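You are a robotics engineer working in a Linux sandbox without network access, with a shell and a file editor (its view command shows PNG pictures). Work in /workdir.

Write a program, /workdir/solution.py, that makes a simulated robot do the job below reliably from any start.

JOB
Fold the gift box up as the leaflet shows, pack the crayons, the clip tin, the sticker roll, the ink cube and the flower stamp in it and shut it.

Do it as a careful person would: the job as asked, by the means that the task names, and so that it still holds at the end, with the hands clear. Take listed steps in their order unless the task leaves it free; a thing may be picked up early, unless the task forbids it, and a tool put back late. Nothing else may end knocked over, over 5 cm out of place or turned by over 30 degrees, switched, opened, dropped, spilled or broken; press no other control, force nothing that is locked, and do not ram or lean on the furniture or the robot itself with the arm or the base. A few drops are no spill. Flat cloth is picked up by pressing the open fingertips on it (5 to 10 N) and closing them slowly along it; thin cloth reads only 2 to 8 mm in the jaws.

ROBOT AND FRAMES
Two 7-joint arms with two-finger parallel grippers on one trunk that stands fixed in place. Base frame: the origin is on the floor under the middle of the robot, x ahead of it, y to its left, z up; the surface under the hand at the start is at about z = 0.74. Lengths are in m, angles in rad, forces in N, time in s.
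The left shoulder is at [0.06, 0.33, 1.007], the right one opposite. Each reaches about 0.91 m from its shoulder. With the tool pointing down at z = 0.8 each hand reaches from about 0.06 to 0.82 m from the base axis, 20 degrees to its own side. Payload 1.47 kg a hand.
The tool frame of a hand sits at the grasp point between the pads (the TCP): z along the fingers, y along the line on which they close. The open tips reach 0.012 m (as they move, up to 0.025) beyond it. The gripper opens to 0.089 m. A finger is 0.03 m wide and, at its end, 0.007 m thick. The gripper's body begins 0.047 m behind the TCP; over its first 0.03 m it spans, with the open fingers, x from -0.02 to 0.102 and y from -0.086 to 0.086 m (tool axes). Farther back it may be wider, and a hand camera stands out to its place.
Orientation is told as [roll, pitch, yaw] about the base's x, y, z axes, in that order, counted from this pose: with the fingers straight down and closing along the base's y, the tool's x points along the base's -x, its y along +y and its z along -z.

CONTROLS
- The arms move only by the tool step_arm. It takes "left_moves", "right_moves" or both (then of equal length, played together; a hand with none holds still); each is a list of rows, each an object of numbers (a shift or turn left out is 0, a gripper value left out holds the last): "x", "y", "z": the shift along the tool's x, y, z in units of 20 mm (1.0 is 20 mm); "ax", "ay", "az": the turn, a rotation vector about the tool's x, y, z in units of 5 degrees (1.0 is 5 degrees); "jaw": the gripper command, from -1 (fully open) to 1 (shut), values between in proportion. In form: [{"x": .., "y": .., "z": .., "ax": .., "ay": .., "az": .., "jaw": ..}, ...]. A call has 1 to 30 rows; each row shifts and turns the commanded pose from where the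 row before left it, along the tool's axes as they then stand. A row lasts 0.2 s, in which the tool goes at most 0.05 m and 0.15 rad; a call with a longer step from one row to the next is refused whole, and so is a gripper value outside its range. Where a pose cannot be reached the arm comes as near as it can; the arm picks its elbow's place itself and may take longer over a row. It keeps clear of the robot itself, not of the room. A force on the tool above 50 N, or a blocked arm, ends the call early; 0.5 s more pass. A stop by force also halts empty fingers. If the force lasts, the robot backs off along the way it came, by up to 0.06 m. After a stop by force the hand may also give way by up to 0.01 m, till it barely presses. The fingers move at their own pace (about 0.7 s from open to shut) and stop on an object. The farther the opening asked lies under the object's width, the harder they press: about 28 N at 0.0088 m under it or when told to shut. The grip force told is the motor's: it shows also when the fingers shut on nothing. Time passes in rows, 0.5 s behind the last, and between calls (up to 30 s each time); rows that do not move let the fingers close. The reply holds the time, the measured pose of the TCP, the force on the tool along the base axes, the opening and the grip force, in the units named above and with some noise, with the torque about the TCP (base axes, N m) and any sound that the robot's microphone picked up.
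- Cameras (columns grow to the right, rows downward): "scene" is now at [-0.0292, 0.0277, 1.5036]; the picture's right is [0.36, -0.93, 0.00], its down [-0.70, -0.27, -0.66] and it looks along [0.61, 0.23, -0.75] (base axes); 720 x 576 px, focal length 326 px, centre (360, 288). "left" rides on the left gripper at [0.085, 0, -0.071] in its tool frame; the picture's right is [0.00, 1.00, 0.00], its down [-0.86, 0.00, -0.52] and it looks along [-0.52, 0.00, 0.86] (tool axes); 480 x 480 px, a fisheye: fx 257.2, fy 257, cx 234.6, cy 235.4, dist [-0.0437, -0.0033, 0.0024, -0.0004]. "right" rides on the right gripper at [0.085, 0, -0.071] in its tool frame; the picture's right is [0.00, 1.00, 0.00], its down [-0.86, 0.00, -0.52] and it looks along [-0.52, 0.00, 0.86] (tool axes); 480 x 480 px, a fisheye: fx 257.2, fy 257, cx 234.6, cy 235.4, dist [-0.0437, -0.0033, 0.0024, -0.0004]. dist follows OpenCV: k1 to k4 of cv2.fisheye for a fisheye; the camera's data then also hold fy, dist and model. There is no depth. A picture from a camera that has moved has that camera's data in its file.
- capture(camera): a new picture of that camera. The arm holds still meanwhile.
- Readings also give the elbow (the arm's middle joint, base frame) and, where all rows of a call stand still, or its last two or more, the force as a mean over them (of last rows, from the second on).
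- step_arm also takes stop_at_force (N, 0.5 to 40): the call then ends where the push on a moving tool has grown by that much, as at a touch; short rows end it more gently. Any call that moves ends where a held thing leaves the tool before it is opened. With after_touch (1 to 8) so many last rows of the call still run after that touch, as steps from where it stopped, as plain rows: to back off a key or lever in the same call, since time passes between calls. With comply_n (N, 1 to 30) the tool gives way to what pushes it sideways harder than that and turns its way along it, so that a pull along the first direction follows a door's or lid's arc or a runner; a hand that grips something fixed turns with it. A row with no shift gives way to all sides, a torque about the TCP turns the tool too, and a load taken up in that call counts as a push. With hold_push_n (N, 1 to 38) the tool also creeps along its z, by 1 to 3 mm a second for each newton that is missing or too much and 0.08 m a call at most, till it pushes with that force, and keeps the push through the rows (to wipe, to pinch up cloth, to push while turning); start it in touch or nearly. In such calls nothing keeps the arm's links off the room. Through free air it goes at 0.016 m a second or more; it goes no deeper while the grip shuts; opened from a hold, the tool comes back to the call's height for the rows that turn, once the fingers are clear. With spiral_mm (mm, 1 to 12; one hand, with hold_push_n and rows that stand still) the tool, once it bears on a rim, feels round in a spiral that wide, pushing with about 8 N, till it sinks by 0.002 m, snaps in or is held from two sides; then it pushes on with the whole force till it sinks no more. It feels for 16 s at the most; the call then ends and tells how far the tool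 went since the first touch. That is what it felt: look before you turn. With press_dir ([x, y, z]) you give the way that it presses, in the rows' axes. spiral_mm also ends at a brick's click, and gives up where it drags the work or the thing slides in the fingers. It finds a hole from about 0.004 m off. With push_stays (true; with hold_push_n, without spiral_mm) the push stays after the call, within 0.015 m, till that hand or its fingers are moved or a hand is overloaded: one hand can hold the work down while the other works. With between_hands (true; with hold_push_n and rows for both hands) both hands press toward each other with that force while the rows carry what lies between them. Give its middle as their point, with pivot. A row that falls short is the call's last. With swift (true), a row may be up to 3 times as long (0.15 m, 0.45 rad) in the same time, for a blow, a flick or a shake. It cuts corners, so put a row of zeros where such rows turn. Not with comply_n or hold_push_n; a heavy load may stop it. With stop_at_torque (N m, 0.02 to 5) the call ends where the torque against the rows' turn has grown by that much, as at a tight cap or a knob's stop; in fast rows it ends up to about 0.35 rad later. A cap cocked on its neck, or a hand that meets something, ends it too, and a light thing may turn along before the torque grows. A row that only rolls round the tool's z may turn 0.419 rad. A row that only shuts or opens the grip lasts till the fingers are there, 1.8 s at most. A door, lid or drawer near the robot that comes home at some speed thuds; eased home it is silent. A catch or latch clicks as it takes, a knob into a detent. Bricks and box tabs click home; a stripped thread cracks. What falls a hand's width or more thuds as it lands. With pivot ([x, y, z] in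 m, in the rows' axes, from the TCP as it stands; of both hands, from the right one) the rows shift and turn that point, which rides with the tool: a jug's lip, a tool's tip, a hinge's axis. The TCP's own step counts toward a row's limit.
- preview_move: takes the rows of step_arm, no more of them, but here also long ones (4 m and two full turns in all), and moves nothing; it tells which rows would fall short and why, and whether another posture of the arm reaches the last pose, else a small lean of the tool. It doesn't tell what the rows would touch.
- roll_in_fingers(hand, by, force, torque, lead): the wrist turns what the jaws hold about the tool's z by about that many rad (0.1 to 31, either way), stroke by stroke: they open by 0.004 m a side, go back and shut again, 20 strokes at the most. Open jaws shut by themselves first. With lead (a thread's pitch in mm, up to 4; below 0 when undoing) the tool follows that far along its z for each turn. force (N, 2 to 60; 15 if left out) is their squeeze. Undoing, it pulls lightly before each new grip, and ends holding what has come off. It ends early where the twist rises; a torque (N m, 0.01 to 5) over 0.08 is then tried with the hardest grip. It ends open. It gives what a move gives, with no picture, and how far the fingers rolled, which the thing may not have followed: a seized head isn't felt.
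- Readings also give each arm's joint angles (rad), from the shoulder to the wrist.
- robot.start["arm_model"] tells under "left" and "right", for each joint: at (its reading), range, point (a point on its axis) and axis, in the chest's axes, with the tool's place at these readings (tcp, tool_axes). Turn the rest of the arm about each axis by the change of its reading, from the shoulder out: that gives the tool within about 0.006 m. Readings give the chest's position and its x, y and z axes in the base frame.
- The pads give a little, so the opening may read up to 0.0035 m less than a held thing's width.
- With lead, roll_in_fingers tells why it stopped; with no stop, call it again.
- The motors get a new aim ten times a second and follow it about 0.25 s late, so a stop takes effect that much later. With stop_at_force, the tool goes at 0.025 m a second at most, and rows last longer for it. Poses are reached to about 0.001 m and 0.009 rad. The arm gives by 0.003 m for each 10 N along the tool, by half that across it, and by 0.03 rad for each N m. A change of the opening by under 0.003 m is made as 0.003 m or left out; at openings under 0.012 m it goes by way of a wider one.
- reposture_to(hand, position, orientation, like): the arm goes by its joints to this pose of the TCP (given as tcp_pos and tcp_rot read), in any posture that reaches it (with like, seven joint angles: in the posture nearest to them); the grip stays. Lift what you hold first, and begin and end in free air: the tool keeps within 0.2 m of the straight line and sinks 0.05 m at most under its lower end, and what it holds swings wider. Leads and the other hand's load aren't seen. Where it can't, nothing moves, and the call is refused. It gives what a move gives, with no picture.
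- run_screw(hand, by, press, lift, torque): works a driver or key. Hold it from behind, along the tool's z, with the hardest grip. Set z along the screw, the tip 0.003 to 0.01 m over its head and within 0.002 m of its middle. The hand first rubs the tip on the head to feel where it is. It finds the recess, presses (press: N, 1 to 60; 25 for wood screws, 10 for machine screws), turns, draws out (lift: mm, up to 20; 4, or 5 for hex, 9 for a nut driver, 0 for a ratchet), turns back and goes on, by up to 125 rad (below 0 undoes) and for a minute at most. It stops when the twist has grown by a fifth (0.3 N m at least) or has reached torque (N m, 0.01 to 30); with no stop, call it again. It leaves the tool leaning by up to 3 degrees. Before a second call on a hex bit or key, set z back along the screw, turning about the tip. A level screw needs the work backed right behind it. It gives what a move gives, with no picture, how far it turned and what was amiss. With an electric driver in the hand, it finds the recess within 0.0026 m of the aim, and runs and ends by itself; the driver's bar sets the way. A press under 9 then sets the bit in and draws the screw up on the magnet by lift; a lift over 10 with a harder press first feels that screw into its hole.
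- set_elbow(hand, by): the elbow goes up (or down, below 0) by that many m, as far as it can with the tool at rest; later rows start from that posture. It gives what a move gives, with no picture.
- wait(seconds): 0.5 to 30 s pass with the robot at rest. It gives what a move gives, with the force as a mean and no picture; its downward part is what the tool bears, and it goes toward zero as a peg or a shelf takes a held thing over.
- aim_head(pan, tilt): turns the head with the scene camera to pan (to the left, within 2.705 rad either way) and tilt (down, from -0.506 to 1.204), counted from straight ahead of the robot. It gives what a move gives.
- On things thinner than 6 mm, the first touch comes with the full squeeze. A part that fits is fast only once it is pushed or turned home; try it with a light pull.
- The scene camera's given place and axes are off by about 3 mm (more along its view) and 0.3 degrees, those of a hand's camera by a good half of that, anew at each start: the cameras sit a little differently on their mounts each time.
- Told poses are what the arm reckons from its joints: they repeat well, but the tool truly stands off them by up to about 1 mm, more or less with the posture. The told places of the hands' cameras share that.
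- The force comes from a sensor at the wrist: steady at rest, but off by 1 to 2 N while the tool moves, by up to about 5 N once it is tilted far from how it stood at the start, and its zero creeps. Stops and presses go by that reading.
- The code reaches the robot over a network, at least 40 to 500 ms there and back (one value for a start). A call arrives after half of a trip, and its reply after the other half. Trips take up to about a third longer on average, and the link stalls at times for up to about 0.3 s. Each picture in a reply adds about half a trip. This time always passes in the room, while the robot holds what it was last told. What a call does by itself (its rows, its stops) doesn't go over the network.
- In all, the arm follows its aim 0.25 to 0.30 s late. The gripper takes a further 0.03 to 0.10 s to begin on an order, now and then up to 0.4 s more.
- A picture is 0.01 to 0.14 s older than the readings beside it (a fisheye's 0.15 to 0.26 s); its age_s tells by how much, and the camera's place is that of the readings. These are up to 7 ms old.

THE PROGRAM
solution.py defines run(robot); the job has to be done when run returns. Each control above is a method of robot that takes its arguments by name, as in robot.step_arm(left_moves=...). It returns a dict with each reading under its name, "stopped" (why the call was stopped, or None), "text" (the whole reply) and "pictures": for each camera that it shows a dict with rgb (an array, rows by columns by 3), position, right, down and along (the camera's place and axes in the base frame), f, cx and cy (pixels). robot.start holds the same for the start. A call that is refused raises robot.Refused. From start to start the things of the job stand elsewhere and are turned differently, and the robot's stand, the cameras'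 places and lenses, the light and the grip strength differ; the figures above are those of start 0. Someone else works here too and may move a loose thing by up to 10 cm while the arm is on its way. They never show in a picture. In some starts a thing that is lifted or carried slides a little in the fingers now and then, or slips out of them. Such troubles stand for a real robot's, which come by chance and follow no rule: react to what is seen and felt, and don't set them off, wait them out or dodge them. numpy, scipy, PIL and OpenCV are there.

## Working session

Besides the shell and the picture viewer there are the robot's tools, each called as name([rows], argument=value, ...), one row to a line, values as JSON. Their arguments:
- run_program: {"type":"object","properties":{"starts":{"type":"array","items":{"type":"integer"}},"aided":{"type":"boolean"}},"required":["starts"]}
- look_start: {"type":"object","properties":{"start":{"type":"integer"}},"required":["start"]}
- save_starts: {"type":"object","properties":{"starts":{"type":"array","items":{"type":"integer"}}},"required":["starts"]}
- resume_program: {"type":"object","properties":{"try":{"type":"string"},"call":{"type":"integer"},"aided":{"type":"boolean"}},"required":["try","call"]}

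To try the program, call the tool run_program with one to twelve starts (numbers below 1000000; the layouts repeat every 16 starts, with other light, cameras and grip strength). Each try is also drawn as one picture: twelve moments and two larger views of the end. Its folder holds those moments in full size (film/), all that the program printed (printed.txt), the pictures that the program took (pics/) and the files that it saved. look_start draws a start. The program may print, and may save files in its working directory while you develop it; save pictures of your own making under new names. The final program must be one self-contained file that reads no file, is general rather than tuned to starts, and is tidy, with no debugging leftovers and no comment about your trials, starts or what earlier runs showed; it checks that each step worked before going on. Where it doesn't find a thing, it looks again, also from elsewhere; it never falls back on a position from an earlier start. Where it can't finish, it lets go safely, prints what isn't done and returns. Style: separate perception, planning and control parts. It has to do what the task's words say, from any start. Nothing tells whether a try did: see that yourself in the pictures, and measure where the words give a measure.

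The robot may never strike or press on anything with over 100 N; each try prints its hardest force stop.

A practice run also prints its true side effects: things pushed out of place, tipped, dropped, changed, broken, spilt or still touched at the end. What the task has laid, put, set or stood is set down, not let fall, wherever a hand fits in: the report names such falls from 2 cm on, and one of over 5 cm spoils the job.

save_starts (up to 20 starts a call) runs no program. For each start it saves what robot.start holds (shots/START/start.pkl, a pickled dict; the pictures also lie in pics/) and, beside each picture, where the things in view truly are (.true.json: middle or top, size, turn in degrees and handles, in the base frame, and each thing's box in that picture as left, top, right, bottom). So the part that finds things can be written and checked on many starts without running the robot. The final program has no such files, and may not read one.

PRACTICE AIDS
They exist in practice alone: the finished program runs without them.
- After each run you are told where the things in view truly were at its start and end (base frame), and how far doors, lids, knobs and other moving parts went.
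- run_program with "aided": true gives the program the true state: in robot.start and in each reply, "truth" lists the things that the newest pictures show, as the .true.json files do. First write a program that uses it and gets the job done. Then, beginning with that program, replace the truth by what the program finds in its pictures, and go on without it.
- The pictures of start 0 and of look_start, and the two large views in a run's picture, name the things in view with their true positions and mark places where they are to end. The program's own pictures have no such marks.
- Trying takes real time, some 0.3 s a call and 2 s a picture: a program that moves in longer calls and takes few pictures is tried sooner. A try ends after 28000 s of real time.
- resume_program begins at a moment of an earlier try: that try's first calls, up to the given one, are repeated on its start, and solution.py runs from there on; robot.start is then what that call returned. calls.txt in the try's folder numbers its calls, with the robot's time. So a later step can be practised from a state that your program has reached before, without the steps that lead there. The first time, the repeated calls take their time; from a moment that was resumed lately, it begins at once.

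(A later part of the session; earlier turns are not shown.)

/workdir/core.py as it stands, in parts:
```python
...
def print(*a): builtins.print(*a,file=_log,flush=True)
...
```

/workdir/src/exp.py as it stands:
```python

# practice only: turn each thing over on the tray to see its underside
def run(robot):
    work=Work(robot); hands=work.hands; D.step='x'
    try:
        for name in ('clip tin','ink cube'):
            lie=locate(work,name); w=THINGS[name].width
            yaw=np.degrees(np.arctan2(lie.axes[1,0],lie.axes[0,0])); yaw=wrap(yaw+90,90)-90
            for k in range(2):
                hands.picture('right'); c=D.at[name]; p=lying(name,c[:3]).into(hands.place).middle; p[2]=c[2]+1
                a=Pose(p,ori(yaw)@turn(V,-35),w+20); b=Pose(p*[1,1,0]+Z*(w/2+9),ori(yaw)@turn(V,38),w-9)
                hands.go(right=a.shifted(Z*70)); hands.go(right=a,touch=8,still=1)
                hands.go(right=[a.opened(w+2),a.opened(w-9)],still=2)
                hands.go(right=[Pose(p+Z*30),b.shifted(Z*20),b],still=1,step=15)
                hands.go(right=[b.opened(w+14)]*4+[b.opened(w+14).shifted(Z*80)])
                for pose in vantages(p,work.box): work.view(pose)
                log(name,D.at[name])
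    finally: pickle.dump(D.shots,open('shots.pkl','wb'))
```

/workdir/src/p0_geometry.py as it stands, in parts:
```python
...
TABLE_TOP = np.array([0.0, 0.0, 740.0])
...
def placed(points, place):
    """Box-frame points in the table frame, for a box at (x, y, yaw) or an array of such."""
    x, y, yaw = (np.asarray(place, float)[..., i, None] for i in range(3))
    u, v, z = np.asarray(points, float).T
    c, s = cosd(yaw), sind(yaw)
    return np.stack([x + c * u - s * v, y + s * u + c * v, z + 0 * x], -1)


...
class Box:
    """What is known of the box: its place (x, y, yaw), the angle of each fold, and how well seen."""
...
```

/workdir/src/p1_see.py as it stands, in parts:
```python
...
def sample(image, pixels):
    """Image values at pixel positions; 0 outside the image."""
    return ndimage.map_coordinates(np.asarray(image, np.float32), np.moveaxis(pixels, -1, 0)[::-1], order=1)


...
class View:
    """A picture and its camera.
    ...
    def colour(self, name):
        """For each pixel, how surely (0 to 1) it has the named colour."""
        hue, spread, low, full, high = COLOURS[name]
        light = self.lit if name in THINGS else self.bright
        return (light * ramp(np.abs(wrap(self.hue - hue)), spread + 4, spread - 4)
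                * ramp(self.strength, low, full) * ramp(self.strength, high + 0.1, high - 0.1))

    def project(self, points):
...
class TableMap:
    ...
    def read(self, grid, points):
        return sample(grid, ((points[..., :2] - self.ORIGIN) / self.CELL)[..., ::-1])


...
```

View /workdir/tmp/s.png

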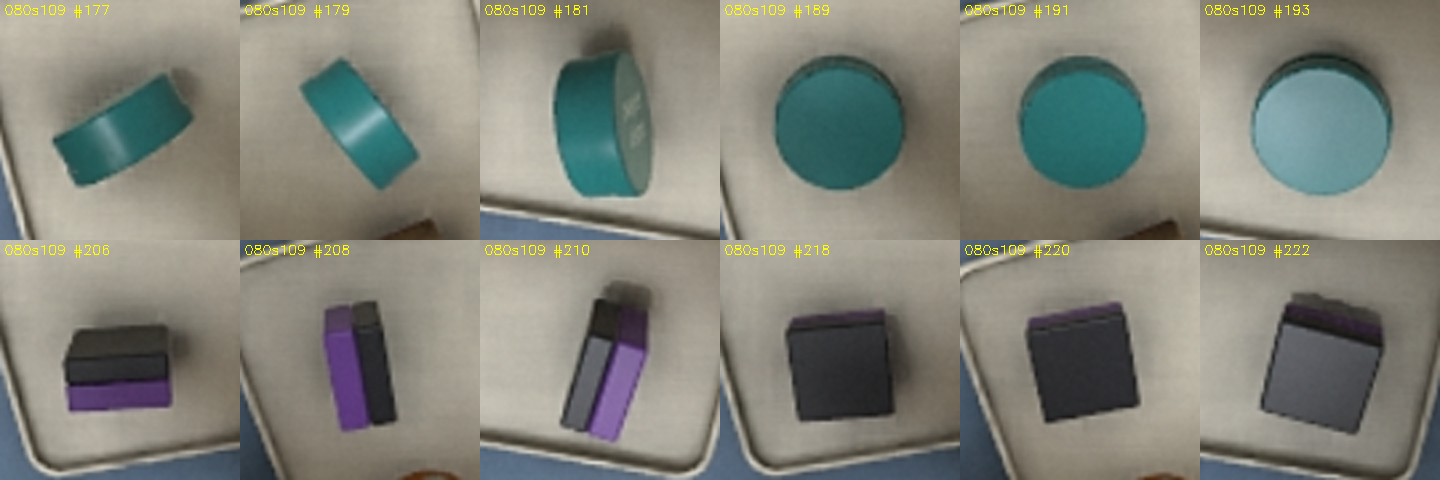

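```bash
cd /workdir; cat > tmp/tc.py <<'EOF'
exec(open('/workdir/tmp/tv.py').read())
for run,ns,name in (('080_start109',(218,220,222),'ink cube'),('079_start121',(298,300,302,305,307),'flower stamp')):
    S=pickle.load(open('/workdir/runs/%s/shots.pkl'%run,'rb')); tints=[]
    for s in S[:24]:
        v=View(s['pic'],tints,s['mount'])
        if s['n'] in ns:
            t=s['T'][name]; c=np.array(t['centre'])*1000-TABLE_TOP; box=Box(s['place'],s['folds'])
            def stat(p):
                px=v.project(p); return 'hue %.0f str %.2f max %.0f'%(sample(v.hue,px[None])[0],sample(v.strength,px[None])[0],sample(s['pic']['rgb'].max(2),px[None])[0])
            tb=np.median(s['pic']['rgb'].max(2)[v.colour('table')>0.8])
            print(name,s['n'],stat(c+Z*10),'| table',tb,'| walls',*[stat(placed([p],box.place)[0])+';' for p in ((-63,0,20),(0,-90,20),(0,90,20))])
EOF
python3 tmp/tc.py; python3 - <<'EOF'
exec(open('/workdir/tmp/tv.py').read())
for f in sorted(glob.glob('/workdir/runs/07[37]*/shots.pkl')):
    S=[s for s in pickle.load(open(f,'rb')) if s['where'].startswith('look_round')][:4]; tints=[]; o=[]
    for s in S:
        v=View(s['pic'],tints,s['mount']); m=s['pic']['rgb'].max(2); o.append('%d/%d'%(np.median(m[v.colour('table')>0.8]),np.percentile(m[v.usable>0],80)))
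    print(f[14:26],*o,end=' | ')
EOF
```

```text
ink cube 218 hue 17 str 0.01 max 44 | table 120.0 | walls hue 8 str 0.64 max 90; hue 19 str 0.31 max 72; hue -8 str 0.00 max 0;
ink cube 220 hue 68 str 0.03 max 48 | table 129.0 | walls hue 0 str 0.00 max 0; hue 20 str 0.32 max 77; hue 39 str 0.03 max 0;
ink cube 222 hue 81 str 0.02 max 91 | table 101.0 | walls hue -33 str 0.02 max 25; hue 21 str 0.30 max 74; hue 8 str 0.51 max 108;
flower stamp 298 hue -5 str 0.95 max 111 | table 161.0 | walls hue 7 str 0.58 max 73; hue -10 str 0.46 max 65; hue 6 str 0.48 max 132;
flower stamp 300 hue -3 str 0.94 max 158 | table 170.0 | walls hue 12 str 0.33 max 195; hue 2 str 0.51 max 62; hue 6 str 0.50 max 124;
flower stamp 302 hue -6 str 0.93 max 156 | table 127.0 | walls hue 8 str 0.62 max 79; hue -30 str 0.14 max 89; hue 7 str 0.48 max 120;
flower stamp 305 hue -7 str 0.96 max 121 | table 189.0 | walls hue 5 str 0.56 max 68; hue -0 str 0.45 max 55; hue 6 str 0.46 max 134;
flower stamp 307 hue -4 str 1.00 max 114 | table 191.0 | walls hue 9 str 0.32 max 230; hue -3 str 0.46 max 72; hue 5 str 0.43 max 123;
073_start100 218/243 215/241 232/254 229/250 | 073_start101 125/178 134/213 152/194 143/181 | 073_start102 155/189 159/187 156/206 157/198 | 073_start103 131/162 134/186 129/159 124/168 | 073_start104 126/159 137/171 128/166 134/169 | 073_start106 113/167 113/150 116/178 108/160 | 073_start107 104/140 111/133 112/156 118/154 | 073_start108 167/183 154/176 183/202 156/173 | 073_start96/ 133/168 107/127 134/161 132/158 | 073_start97/ 143/230 146/225 129/180 161/236 | 077_start109 121/165 115/149 132/156 124/144 | 077_start110 | 077_start111 129/172 136/203 148/172 145/189 | 077_start112 147/191 149/171 150/189 150/186 | 077_start113 142/200 152/197 182/239 151/191 | 077_start114 122/163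 116/153 122/163 130/169 | 077_start115 125/172 137/190 145/181 150/184 | 077_start116 136/151 140/158 147/159 146/156 | 077_start117 121/169 116/174 148/180 133/164 | 077_start118 145/180 134/164 147/189 143/184 | 077_start119 126/160 124/176 153/194 147/182 | 077_start121 145/185 143/167 164/203 159/187 | 
```

```bash
cd /workdir; ls; ls src; wc -l src/*.py; cat build.sh
```

```text
build.sh
core.py
e1.py
e10.py
e11.py
e12.py
e13.py
e14.py
e15.py
e16.py
e2.py
e3.py
e4.py
e5.py
e6.py
e7.py
e8.py
e9.py
kin.py
last.sh
lg.sh
lib0.py
mk.sh
pics
pk.sh
pr.sh
runs
shots
solution.py
src
src_c10
src_c11
src_c9
st.sh
start0
steps.py
tmp
tools_sheet.py
dbg.py
exp.py
p0_geometry.py
p1_see.py
p2_plan.py
p3_hands.py
p4_steps.py
p5_pack.py
p6_run.py
  120 src/dbg.py
   18 src/exp.py
  271 src/p0_geometry.py
  385 src/p1_see.py
  233 src/p2_plan.py
  190 src/p3_hands.py
  527 src/p4_steps.py
  203 src/p5_pack.py
   43 src/p6_run.py
 1990 total
#!/bin/bash
# ./build.sh final | ./build.sh [truth=0/1] [stop_at] [resume glob]
cd /workdir; cat src/p[0-6]_*.py > solution.py
if [ "$1" != final ]; then printf '\nUSE_TRUTH=%s; STOP_AT=%s; RESUME="%s"\n' "${1:-0}" "${2:-99}" "${3:-*}" >> solution.py; cat src/dbg.py >> solution.py; [ -f src/exp.py ] && cat src/exp.py >> solution.py; fi
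python3 -m pyflakes solution.py 2>/dev/null | head; python3 -c "compile(open('/workdir/solution.py').read(),'s','exec')"
```

```bash
cd /workdir; cat src/p0_geometry.py; cat src/p1_see.py
```

```text
"""Fold the gift box, pack the five things in it and shut it.

Parts: geometry, perception, planning, control (the hands, then the steps of the job), run.
Lengths are in mm, angles in degrees, forces in N. The table frame is the base frame lifted to
the table top. The box frame lies under the middle of the box's floor, with u toward the lid,
v to the left and z up.
"""
import contextlib
import functools
import itertools
import re
from collections import namedtuple

import cv2
import numpy as np
from scipy import ndimage
from scipy.optimize import least_squares
from scipy.spatial.transform import Rotation

# ======================================================================================
# Geometry
# ======================================================================================

U, V, Z = np.eye(3)
TABLE_TOP = np.array([0.0, 0.0, 740.0])
TOOL_DOWN = np.diag([-1.0, 1.0, -1.0])
SIDE = {"left": 1, "right": -1}
OTHER = {"left": "right", "right": "left"}
YAW_FROM = {"left": -35, "right": -315}

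CARD = 2.8
SKIN = CARD / 2
HALF_DEPTH, HALF_WIDTH = 71.6, 91.6
WALL, EAR_HINGE = 42.9, 68.3
LID_LENGTH, LID_HALF_WIDTH = 132.5, 87.7
FRONT_HINGE = -U * HALF_DEPTH + Z * SKIN
BACK_HINGE = U * HALF_DEPTH + Z * SKIN


class Failed(Exception):
    """A step did not work."""


def vec(*values):
    return np.array(values, float)


def sind(angle):
    return np.sin(np.radians(angle))


def cosd(angle):
    return np.cos(np.radians(angle))


def wrap(angle, period=360):
    return (angle + period / 2) % period - period / 2


def turn(axis, angle):
    return Rotation.from_rotvec(axis * np.radians(angle)).as_matrix()


def ori(yaw=0.0, roll=0.0, pitch=0.0):
    """Tool axes: turned by yaw, then leaned; roll points the fingers to +v, pitch to -u."""
    return turn(V, pitch) @ turn(U, roll) @ turn(Z, yaw) @ TOOL_DOWN


def attitude(hand, axes):
    """The tool's lean about x and y, and its yaw as counted within that wrist's range."""
    axis = np.cross(-Z, axes[:, 2])
    lean = axis * np.degrees(np.arctan2(np.linalg.norm(axis), -axes[2, 2])) / max(np.linalg.norm(axis), 1e-12)
    upright = turn(lean, -1) @ axes @ TOOL_DOWN
    yaw = np.degrees(np.arctan2(upright[1, 0], upright[0, 0]))
    return vec(*lean[:2], (yaw - YAW_FROM[hand]) % 360 + YAW_FROM[hand])


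def polar(hinge, out, angle, along, off=0.0):
    """Point of a panel that lay toward `out` and is raised by `angle`, `off` from its middle."""
    return (hinge + (out * cosd(angle) + Z * sind(angle)) * along
            + (Z * cosd(angle) - out * sind(angle)) * off)


def placed(points, place):
    """Box-frame points in the table frame, for a box at (x, y, yaw) or an array of such."""
    x, y, yaw = (np.asarray(place, float)[..., i, None] for i in range(3))
    u, v, z = np.asarray(points, float).T
    c, s = cosd(yaw), sind(yaw)
    return np.stack([x + c * u - s * v, y + s * u + c * v, z + 0 * x], -1)


def relative(place, frame):
    """A table-frame (x, y, yaw) as seen from a box at `frame`."""
    return turn(Z, -frame[2]) @ (place - frame)


def near(place, other, shift, twist):
    return np.hypot(*(place - other)[:2]) < shift and abs(place[2] - other[2]) < twist


# A panel's corners are those of the flat blank; the edge from the last to the first is its hinge.
Panel = namedtuple("Panel", "parent out corners")


def blank_panels():
    def across(*half):
        return [(u, -v) for u, v in half] + list(half[::-1])

    panels = {
        "floor": Panel(None, U, across((-71.6, 91.6), (71.6, 91.6))),
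        "front": Panel("floor", -U, across((-71.6, 91.5), (-114.8, 91.5))),
        "rim": Panel("front", -U, across((-114.8, 88.3), (-121.3, 88.3))),
        "inner": Panel("rim", -U, across((-121.3, 88.3), (-163, 86), (-163, 66), (-166, 64),
                                         (-166, 35), (-163, 33))),
        "back": Panel("floor", U, across((71.6, 91.5), (114.5, 91.5))),
        "lid": Panel("back", U, across((114.5, 87.7), (243, 87.7), (247, 81))),
        "tuck": Panel("lid", U, across((247, 81), (282, 70))),
    }
    for hand, s in SIDE.items():
        for name, parent, out, corners in (
            (" side", "floor", V * s, [(-68.3, 91.6), (-68.3, 134.5), (68.3, 134.5), (68.3, 91.6)]),
            (" front ear", hand + " side", -U,
             [(-68.3, 94.5), (-124.5, 94.5), (-124.5, 122.5), (-103, 132.5), (-68.3, 132.5)]),
            (" back ear", hand + " side", U,
             [(68.3, 94.5), (118.5, 94.5), (118.5, 122.5), (98, 132.5), (68.3, 132.5)]),
            (" wing", "lid", V * s, [(120, 87.7), (126, 100), (139, 111), (158, 122), (226, 122), (238, 87.7)]),
        ):
            panels[hand + name] = Panel(parent, out, [(u, v * s) for u, v in corners])
    return panels


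PANELS = blank_panels()


def rim_points(name, spacing=5.0):
    """Points along a flat panel's edges, the outward direction at each, and which lie on a crease."""
    corners = np.c_[PANELS[name].corners, np.full(len(PANELS[name].corners), SKIN)]
    ends = np.roll(corners, -1, axis=0)
    sense = np.sign(np.cross(corners, ends)[:, 2].sum())
    points, outs = [], []
    for a, b in zip(corners, ends):
        length = np.linalg.norm(b - a)
        count = max(1, round(length / spacing))
        points += [a + (b - a) * (i + 0.5) / count for i in range(count)]
        outs += [np.cross(b - a, Z) * sense / length] * count
    points, creased = np.array(points), np.zeros(len(points), bool)
    for other, panel in PANELS.items():
        if name in (other, panel.parent):
            low, high = np.sort([panel.corners[0], panel.corners[-1]], axis=0)
            creased |= ((points[:, :2] > low - 0.5) & (points[:, :2] < high + 0.5)).all(1)
    return points, np.array(outs), creased


RIMS = {name: rim_points(name) for name in PANELS}


def panel_frames(folds):
    """(rotation, shift) that takes each panel from the flat blank to the box frame."""
    frames = {"floor": (np.eye(3), np.zeros(3))}
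    for name, panel in PANELS.items():
        if panel.parent:
            rotation, shift = frames[panel.parent]
            hinge = vec(*panel.corners[0], SKIN)
            fold = turn(np.cross(panel.out, Z), folds.get(name, 0.0))
            frames[name] = rotation @ fold, rotation @ (hinge - fold @ hinge) + shift
    return frames


class Box:
    """What is known of the box: its place (x, y, yaw), the angle of each fold, and how well seen."""

    def __init__(self, place, folds=()):
        self.place, self.folds, self.support = vec(*place), dict(folds), {}

    def angle(self, name):
        return self.folds.get(name, 0.0)

    def with_folds(self, folds):
        return Box(self.place, {**self.folds, **folds})

    def points(self, flat_points=None):
        """Table-frame places of points given per panel on the flat blank; by default all edges."""
        frames = panel_frames(self.folds)
        flat_points = flat_points or {name: rim[0] for name, rim in RIMS.items()}
        return placed(np.vstack([p @ frames[n][0].T + frames[n][1] for n, p in flat_points.items()]), self.place)


class Pose(namedtuple("Pose", "tip axes opening", defaults=(None, None))):
    """The point midway between the fingertips, the tool's axes and the opening; None keeps the last."""

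    def shifted(self, by):
        return self._replace(tip=self.tip + by)

    def backed(self, distance):
        return self.shifted(-self.axes[:, 2] * distance)

    def opened(self, opening):
        return self._replace(opening=opening)

    def swung(self, rotation, centre):
        return Pose(rotation @ (self.tip - centre) + centre, rotation @ self.axes, self.opening)

    def into(self, place):
        """This pose of the table frame as seen from a box at `place`."""
        return self.shifted(-vec(*place[:2], 0)).swung(turn(Z, -place[2]), 0)

    def out_of(self, place):
        return self.swung(turn(Z, place[2]), 0).shifted(vec(*place[:2], 0))


def pad_at(point, axes, opening, facing):
    """The pose that puts the tip of the pad which looks toward `facing` at `point`."""
    across = axes[:, 1] * (1 if axes[:, 1] @ facing < 0 else -1)
    return Pose(point - across * opening / 2, axes, opening)


def tip_drop(axes, opening=0.0):
    """How far the fingertips' lowest corner lies under their middle."""
    return abs(axes[2, 0]) * 15.6 + abs(axes[2, 1]) * (4.6 + opening / 2)


# The things in packing order. `coloured` is how far the colour mostly reaches down from the top, and
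# `symmetry` the turn after which a thing is the same to grip.
Thing = namedtuple("Thing", "length width height coloured round symmetry")
THINGS = {
    "crayons": Thing(70, 38, 18, 18, False, 180),
    "clip tin": Thing(46, 46, 18, 5, True, 15),
    "sticker roll": Thing(40, 40, 19, 19, True, 15),
    "ink cube": Thing(34, 34, 19, 9, False, 90),
    "flower stamp": Thing(32, 32, 20, 20, False, 90),
}
FLOOR = 3.5
RAYS = np.c_[cosd(np.arange(0, 360, 11.25)), sind(np.arange(0, 360, 11.25))]


class Lie(namedtuple("Lie", "name middle axes")):
    """How a thing lies: its middle, and its axes along its length, its width and toward its top."""

    def ring(self, depth=0.0, scale=1.0):
        """Points round the thing, `depth` under its top."""
        thing = THINGS[self.name]
        rays = RAYS if thing.round else RAYS / np.abs(RAYS).max(1, keepdims=True)
        points = np.c_[rays * [thing.length, thing.width] * scale / 2, np.full(len(rays), thing.height / 2 - depth)]
        return self.middle + points @ self.axes.T

    def points(self):
        return np.vstack([self.ring(), self.ring(THINGS[self.name].height), self.ring(scale=0.6)])

    def tilt(self):
        return np.degrees(np.arccos(min(abs(self.axes[2, 2]), 1)))

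    def tipped(self, axis, angle, height=0.0):
        """The thing turned about one of its own axes, with its lowest point this far over the floor."""
        lie = self._replace(axes=self.axes @ turn(axis, angle))
        return lie._replace(middle=lie.middle + Z * (FLOOR + height - lie.points()[:, 2].min()))

    def moved(self, start, end):
        """Where the thing comes to lie when it is carried from one pose to another."""
        rotation = end.axes @ start.axes.T
        return Lie(self.name, end.tip + rotation @ (self.middle - start.tip), rotation @ self.axes)

    def into(self, place):
        return Lie(self.name, *Pose(self.middle, self.axes).into(place)[:2])

    def out_of(self, place):
        return Lie(self.name, *Pose(self.middle, self.axes).out_of(place)[:2])


def lying(name, point, yaw=0.0):
    """The thing flat on the tray or on the box's floor at this point."""
    return Lie(name, vec(*point[:2], FLOOR + THINGS[name].height / 2), turn(Z, yaw))

# ======================================================================================
# Perception
# ======================================================================================

# Colours as hue (middle, half range) and strength (from, full, up to) in log-chromaticity,
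# after the picture is balanced so that the table top has the chromaticity TABLE_CHROMA.
TABLE_CHROMA = vec(-0.17, 0.14)
COLOURS = {
    "table": (140, 30, 0.06, 0.14, 0.5),
    "card": (4, 26, 0.1, 0.22, 0.8),
    "crayons": (-83, 13, 0.22, 0.7, 9),
    "clip tin": (187, 22, 0.08, 0.48, 9),
    "sticker roll": (-52, 16, 0.4, 0.8, 9),
    "ink cube": (55, 24, 0.08, 0.35, 9),
    "flower stamp": (-56, 15, 0.16, 0.34, 0.65),
}

# In a hand camera's picture, from its centre in focal lengths: the gripper's body and the lens's rim.
BODY_FROM, LENS_FIELD = 0.5, 0.96


def sample(image, pixels):
    """Image values at pixel positions; 0 outside the image."""
    return ndimage.map_coordinates(np.asarray(image, np.float32), np.moveaxis(pixels, -1, 0)[::-1], order=1)


def ramp(values, low, high):
    return np.clip((values - low) / (high - low), 0, 1)


def largest_blob(mask):
    labels, count = ndimage.label(mask)
    return labels == 1 + np.argmax(np.bincount(labels.ravel())[1:]) if count else mask


class View:
    """A picture and its camera.

    `mount` corrects the camera's given place (mm) and axes (degrees). `tints` gathers the table's
    colour in this camera's pictures, since a single one may show too little of it.
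    """

    def __init__(self, picture, tints, mount=(0.0,) * 6):
        self.picture = picture
        self.focal = vec(picture["f"], picture.get("fy", picture["f"]))
        self.centre = vec(picture["cx"], picture["cy"])
        self.dist = picture["dist"] if picture.get("model") == "fisheye" else None
        self.set_mount(mount)
        rgb = cv2.GaussianBlur(np.asarray(picture["rgb"], np.float32), (0, 0), 0.7)
        self.pink = (rgb[..., 0] + rgb[..., 2]) / 2 - rgb[..., 1]
        self.faintest = np.clip(cv2.GaussianBlur(rgb[..., 1], (0, 0), 2) * 0.07, 3, 8)
        self.usable = np.ones(rgb.shape[:2], np.float32)
        if self.dist is not None:
            down, right = np.indices(rgb.shape[:2]) - self.centre[::-1, None, None]
            self.usable *= (down < BODY_FROM * self.focal[1]) & (np.hypot(down, right) < LENS_FIELD * self.focal[1])
        self.lit, self.bright = (ramp(rgb.max(2), *levels) * self.usable for levels in ((16, 26), (35, 60)))
        chroma = np.log((rgb[..., ::2] + 8) / (rgb[..., 1:2] + 8))
        blue = (chroma[..., 1] - chroma[..., 0]) * (self.bright == 1) * (np.abs(chroma.sum(2)) < 0.3)
        tints.append(np.median(chroma[blue >= np.percentile(blue, 98) - 0.07], 0))
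        chroma = np.log((rgb[..., ::2] * np.exp(TABLE_CHROMA - np.median(tints, 0)) + 8) / (rgb[..., 1:2] + 8))
        self.hue = np.degrees(np.arctan2(chroma[..., 1], chroma[..., 0]))
        self.strength = np.linalg.norm(chroma, axis=2)

    def set_mount(self, mount):
        axes = np.array([self.picture[k] for k in ("right", "down", "along")], float).T
        self.position = np.array(self.picture["position"]) * 1000 - TABLE_TOP + axes @ mount[:3]
        self.axes = axes @ Rotation.from_rotvec(np.radians(mount[3:])).as_matrix()

    def colour(self, name):
        """For each pixel, how surely (0 to 1) it has the named colour."""
        hue, spread, low, full, high = COLOURS[name]
        light = self.lit if name in THINGS else self.bright
        return (light * ramp(np.abs(wrap(self.hue - hue)), spread + 4, spread - 4)
                * ramp(self.strength, low, full) * ramp(self.strength, high + 0.1, high - 0.1))

    def project(self, points):
        q = (points - self.position) @ self.axes
        if self.dist is None:
            scale = 1 / np.maximum(q[..., 2], 1e-6)
        else:
            radius = np.maximum(np.hypot(q[..., 0], q[..., 1]), 1e-9)
            angle = np.minimum(np.arctan2(radius, q[..., 2]), 1.5)
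            scale = angle * np.polyval([*self.dist[::-1], 1.0], angle ** 2) / radius
        return self.centre + self.focal * q[..., :2] * scale[..., None]

    def ray(self, pixel):
        """The direction in which a pixel looks, leaving the lens's small distortion aside."""
        offset = (pixel - self.centre) / self.focal
< truncated lines 361-373 >
...red(np.array(points), eye, panel_frames(box.folds), "floor")
        return visible

    def from_above(self, image, origin, shape, cell, height):
        """`image` laid on the level plane at `height`: a grid with x along rows and y along columns."""
        x, y = np.indices(shape) * cell + np.reshape(origin, (2, 1, 1))
        return sample(image, self.project(np.stack([x, y, np.full(shape, height)], -1)))


class Edges:
    """The box's edges that a view should show: its outline, and cut edges as grey lines on pink."""

    def __init__(self, view, box):
        self.view = view
        home = Box((0, 0, 0), box.folds)
        eye = turn(Z, -box.place[2]) @ (view.position - vec(*box.place[:2], 0))
        frames = panel_frames(box.folds)
        cover = np.zeros(view.pink.shape, np.uint8)
        for name, (points, _, _) in RIMS.items():
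            outline = view.project(box.points({name: points}))
            cv2.fillPoly(cover, [np.round(outline * 8).astype(np.int32)], 1, shift=3)
        cover = cover.astype(np.float32)
        self.flat, normals, lines, owners = {}, [], [], []
        for name, (points, outs, creased) in RIMS.items():
            there = home.points({name: points})
            sight = (eye - there) @ frames[name][0]
            sight /= np.linalg.norm(sight, axis=1, keepdims=True)
            pixels, along, outward = (view.project(box.points({name: points + d}))
                                      for d in (0, np.cross(Z, outs), outs))
            normal = (along - pixels)[:, ::-1] * [1, -1]
            normal /= np.maximum(np.linalg.norm(normal, axis=1, keepdims=True), 1e-9)
            normal *= np.sign(((outward - pixels) * normal).sum(1, keepdims=True))
            inside, outside, beyond = (sample(cover, pixels + normal * d) > 0.5 for d in (-4, 3.5, 6))
            line = inside & outside & beyond & ~creased & (there[:, 2] > 25) & ((sight * outs).sum(1) > 0.5)
            if line.any():
                line[line] = ~self.covered(there[line], eye, frames, name)
            step = inside & ~outside & ~beyond & (np.abs(sight[:, 2]) > 0.2)
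            keep = (line | step) & (sample(view.usable, pixels) > 0.5)
            on_face = np.sign(sight[:, 2:]) * Z * SKIN + outs * creased[:, None]
            self.flat[name] = (points + on_face * step[:, None])[keep]
            normals.append(normal[keep])
            lines.append(line[keep])
            owners += [name] * keep.sum()
        self.normals, self.lines, self.owners = np.vstack(normals), np.concatenate(lines), np.array(owners)

    @staticmethod
    def covered(points, eye, frames, own):
        """Which points another panel hides from the eye."""
        hidden = np.zeros(len(points), bool)
        for name, (rotation, shift) in frames.items():
            start, end = (points - shift) @ rotation - Z * SKIN, (eye - shift) @ rotation - Z * SKIN
            for i in np.flatnonzero(start[:, 2] * end[2] < 0) if name != own else ():
                hit = start[i] + (end - start[i]) * start[i, 2] / (start[i, 2] - end[2])
                hidden[i] |= cv2.pointPolygonTest(np.float32(PANELS[name].corners), tuple(hit[:2]), True) > -2
        return hidden

    def pixels(self, box):
        return self.view.project(box.points(self.flat))

    def contrast(self, box, offsets):
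        """How clearly the picture shows each edge point at these offsets along its normal."""
        at = self.pixels(box)[:, None] + self.normals[:, None] * offsets[:, None]
        pink = [sample(self.view.pink, at + self.normals[:, None] * d) for d in (-3, -1.5, 0, 1.5, 3)]
        return np.where(self.lines[:, None], np.minimum(pink[0], pink[4]) - pink[2], pink[1] - pink[3])

    def search(self, box, reach):
        """Find each edge point in the picture within `reach` pixels."""
        offsets = np.arange(-reach, reach + 0.01, 0.25)
        contrast = self.contrast(box, offsets)
        best = np.argmax(contrast * (1 - 0.3 * (offsets / reach) ** 2), axis=1)
        peak = contrast[np.arange(len(best)), best]
        weight = np.clip(contrast - 0.6 * peak[:, None], 0, None) * (np.abs(offsets - offsets[best, None]) < 2)
        shift = weight @ offsets / np.maximum(weight.sum(1), 1e-6)
        self.found = self.pixels(box) + self.normals * shift[:, None]
        self.seen = (peak > sample(self.view.faintest, self.found) + 1e-6) & (np.abs(offsets[best]) < reach)
        return self

    def misfit(self, box):
        return ((self.pixels(box) - self.found) * self.normals).sum(1)

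    def in_sight(self, box):
        """Which edge points lie in the picture with no hand in front of them."""
        clear = self.view.colour("card") + self.view.colour("table")
        return sample(clear, self.pixels(box) - self.normals * 5) > 0.4


def fit_box(views, box, free=(), mount=None):
    """Refine the box's place, the `free` folds and, if it is given, the camera's mount.

    The result's `support` tells, for each panel and for "all", what share of its edges was seen.
    """
    def unpack(x):
        for view in views if mount is not None else ():
            view.set_mount(x[-6:])
        return Box(x[:3], {**box.folds, **dict(zip(free, x[3:]))})

    def residuals(x):
        trial = unpack(x)
        return np.concatenate([e.misfit(trial)[e.seen] for e in edges] + [(x - start) / leeway])

    start = vec(*box.place, *map(box.angle, free), *(() if mount is None else mount))
    leeway = vec(30, 30, 10, *[5] * len(free), *(() if mount is None else (1.0,) * 3 + (0.1,) * 3))
    x = start
    for reach, stride in ((12, 0.5), (7, 1.0), (4, 1.0), (3, 1.0)):
        edges = [Edges(view, unpack(x)).search(unpack(x), reach) for view in views]
        bounds = x - leeway * stride * 1.5, x + leeway * stride * 1.5
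        x = least_squares(residuals, x, bounds=bounds, x_scale=leeway, loss="soft_l1", f_scale=reach / 6, max_nfev=8).x
    fitted = unpack(x)
    good = np.concatenate([e.seen & (np.abs(e.misfit(fitted)) < 1.8) for e in edges])
    due = good | np.concatenate([e.in_sight(fitted) for e in edges])
    owners = np.concatenate([e.owners for e in edges])
    fitted.support = {n: good[owners == n].sum() / max(due[owners == n].sum(), 4) for n in PANELS}
    fitted.support["all"] = good.sum() / max(due.sum(), 0.4 * len(due), 1)
    if mount is not None:
        mount[:] = x[-6:]
    return fitted


def search_box(view, box, shift, twist):
    """The place, within `shift` and `twist` of the box's, where its outline matches best."""
    mask = largest_blob(ndimage.binary_closing(view.colour("card") > 0.5, iterations=2))
    on_outline = np.float32(ramp(ndimage.distance_transform_edt(mask) + ndimage.distance_transform_edt(~mask), 10, 0))
    edges = Edges(view, box)
    outline = Box((0, 0, 0), box.folds).points(edges.flat)[~edges.lines][::4]
    steps = np.arange(-shift, shift + 1, 8.0)
    best = (-np.inf, box.place)
    for yaw in np.arange(-twist, twist + 1, 4.0):
        places = box.place + np.array(list(itertools.product(steps, steps, [yaw])))
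        score = sample(on_outline, view.project(placed(outline, places))).sum(1)
        best = max(best, (score.max(), places[score.argmax()]), key=lambda b: b[0])
    return Box(best[1], box.folds)


def search_fold(views, box, name):
    """The box with the angle for one fold at which the pictures show its edges best."""
    def score(trial):
        return sum((np.clip(Edges(view, trial).contrast(trial, vec(-1.5, 0, 1.5)).max(1), 0, 16) - 7).sum()
                   for view in views)

    return max((box.with_folds({name: a}) for a in range(-40 if "ear" in name else 0, 116, 6)), key=score)


def measure_box(views, box, free=(), mount=None):
    """The box as the views show it, sought ever more widely round what is expected; None if not found."""
    for shift, twist in ((24, 8), (120, 24)):
        for rough in (box, search_box(views[-1], box, shift, twist))[shift > 24:]:
            fitted = fit_box(views, rough, free, mount)
            unsure = [name for name in free if fitted.support[name] < 0.4]
            for name in unsure:
                fitted = search_fold(views, fitted, name)
            if unsure:
                fitted = fit_box(views, fitted, free, mount)
            if fitted.support["all"] > 0.6:
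                return fitted
    return None


class TableMap:
    """The table from above: where the blank lies, and the room to other things and to the table's edge."""

    ORIGIN, SHAPE, CELL = (80, -600), (250, 375), 4.0

    def __init__(self, view):
        table, card = (view.from_above(view.colour(n), self.ORIGIN, self.SHAPE, self.CELL, SKIN) > 0.5
                       for n in ("table", "card"))
        blank = ndimage.binary_fill_holes(largest_blob(ndimage.binary_closing(card)))
        table = ndimage.binary_opening(table)
        bare = largest_blob(table | ndimage.binary_dilation(blank))
        top = np.zeros(self.SHAPE, np.uint8)
        if (bare & table).any():
            cv2.fillConvexPoly(top, cv2.convexHull(cv2.findNonZero(np.uint8(bare & table))), 1)
        top = top > 0
        things = ndimage.binary_opening(ndimage.binary_erosion(top, iterations=2) & ~bare, np.ones((3, 3)))
        self.room = np.float32(self._depth(~things))
        self.edge = np.float32(self._depth(top))
        self.blank_area = blank.sum() * self.CELL ** 2
        self.blank_middle = np.argwhere(blank).mean(0) * self.CELL + self.ORIGIN if blank.any() else None

    def _depth(self, mask):
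        return (ndimage.distance_transform_edt(mask) - ndimage.distance_transform_edt(~mask)) * self.CELL

    def read(self, grid, points):
        return sample(grid, ((points[..., :2] - self.ORIGIN) / self.CELL)[..., ::-1])


def find_blank(view, table):
    """The flat blank in the scene camera's picture, or None."""
    if table.blank_area < 40000:
        return None
    box = search_box(view, Box((table.blank_middle[0] - 45, table.blank_middle[1], 0)), 72, 72)
    box = fit_box([view], box)
    return box if box.support["all"] > 0.7 else None


# How far a fit may shift (mm) and turn (degrees) a thing along and about x, y and z.
LEVEL, ANYHOW = vec(200, 200, 0.2, 0.5, 0.5, 100), vec(200, 200, 200, 40, 40, 100)

# A patch of a thing's colour is told by how far it extends in the picture along each of RAYS.
Patch = namedtuple("Patch", "view extent")
Match = namedtuple("Match", "lie misfit patches")


def colour_patches(view, name):
    """The patches at several strengths of colour, as glare pales a thing and shade tints what is round it."""
    colour, patches = view.colour(name), []
    for level in (0.12, 0.5, 0.9):
        mask = ndimage.binary_closing(ndimage.binary_opening(colour > level, np.ones((3, 3))), iterations=2)
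        contours = cv2.findContours(np.uint8(mask), cv2.RETR_EXTERNAL, cv2.CHAIN_APPROX_SIMPLE)[0]
        patches += [Patch(view, (c[:, 0] @ RAYS.T).max(0) + 0.6) for c in contours if cv2.contourArea(c) > 25]
    return patches


def fit_thing(patches, start, leeway, box):
    """The lie near `start` in which the thing's top falls within each patch, and each patch within the thing."""
    def unpack(x):
        return Lie(start.name, start.middle + x[:3], turn(x[3:6], 1) @ start.axes)

    def misfits(x):
        lie, parts = unpack(x), []
        rings = np.array([lie.ring(depth) for depth in (0, thing.coloured, thing.height)])
        for (view, extent), visible, blur in zip(patches, shown, np.tanh(x[6:])):
            reach = view.project(rings) @ RAYS.T + blur
            least, likely, most = reach[0][visible].max(0, initial=-1e6), reach[:2].max((0, 1)), reach.max((0, 1))
            parts.append((0.92 * np.clip(extent, least, most) + 0.08 * likely - extent) * view.pixel_size(lie.middle))
        return np.concatenate(parts), max(0, 1 - rings[..., 2].min())

    def residuals(x):
        misfit, sunk = misfits(x)
        return np.r_[misfit / (1 + misfit ** 2) ** 0.25, 2 * sunk, x / leeway]

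    thing, shown = THINGS[start.name], [slice(None)] * len(patches)
    leeway = np.r_[leeway, np.ones(len(patches))]
    x = np.zeros(len(leeway))
    for _ in range(2):
        x = least_squares(residuals, x, x_scale=np.minimum(leeway, 10), max_nfev=12, xtol=1e-3, ftol=1e-3).x
        shown = [patch.view.shows(unpack(x).ring(scale=0.95), box) for patch in patches]
    hidden = max(np.mean(~visible) for visible in shown)
    return Match(unpack(x), np.sqrt(np.mean(misfits(x)[0] ** 2)) + 20 * max(hidden - 0.6, 0), patches)


def find_thing(view, name, around, radius, box=None):
    """The two likeliest places within `radius` of a point for the thing, taken to lie flat."""
    thing, matches = THINGS[name], []
    for patch in colour_patches(view, name):
        sight = view.ray(2 * patch.extent @ RAYS / len(RAYS))
        point = view.position + sight * (thing.height - view.position[2]) / min(sight[2], -0.1)
        size = 2 * patch.extent.mean() * view.pixel_size(point) / np.mean(thing[:2])
        if np.linalg.norm(point[:2] - around[:2]) < radius and 0.5 < size < 2.2:
            matches += [fit_thing([patch], lying(name, point, yaw), LEVEL, box) for yaw in range(0, thing.symmetry, 45)]
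    best = []
    for match in sorted(matches, key=lambda m: m.misfit + np.linalg.norm(m.lie.middle[:2] - around[:2]) / 100):
        if match.misfit < 6 and all(np.linalg.norm(match.lie.middle - m.lie.middle) > 20 for m in best):
            best.append(match)
    return best[:2]


def triangulate(matches, box):
    """From each view's matches, the thing as two views agree on it; or None.

    That it is tilted or raised is believed only with three views, as glare can spoil one.
    """
    pairs = [(a, b) for first, second in itertools.combinations(matches, 2) for a in first for b in second
             if np.linalg.norm(a.lie.middle - b.lie.middle) < 60]
    fits = sorted((fit_thing(a.patches + b.patches, min(a, b, key=lambda m: m.misfit).lie, LEVEL, box)
                   for a, b in pairs), key=lambda m: m.misfit)
    if fits and fits[0].misfit < 0.8:
        return fits[0]
    if not fits or len(matches) < 3:
        return None
    options = [(fits[0].misfit, fits[0])]
    for (lie, _, patches), axis in itertools.product(fits[:3], (Z * 0, U, -U, V, -V)):
        free = fit_thing(patches, lie.tipped(axis, 45, 5), ANYHOW, box)
        on_side = fit_thing(patches, lie.tipped(axis, 90), LEVEL, box)
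        options += [(free.misfit + free.lie.tilt() / 80 + abs(free.lie.middle[2] - 13) / 60, free),
                    (on_side.misfit + 0.6, on_side)]
    best = min(options, key=lambda option: option[0])[1]
    return best if best.misfit < 1.8 else None


def overhang(view, lie):
    """By how much the thing's colour shows beyond where the thing is believed to lie."""
    due = (view.project(lie.points()) @ RAYS.T).max(0)
    excess = [(extent - due).max() for _, extent in colour_patches(view, lie.name) if extent.mean() > 0.55 * due.mean()]
    return min(excess, default=np.inf) * view.pixel_size(lie.middle)
```

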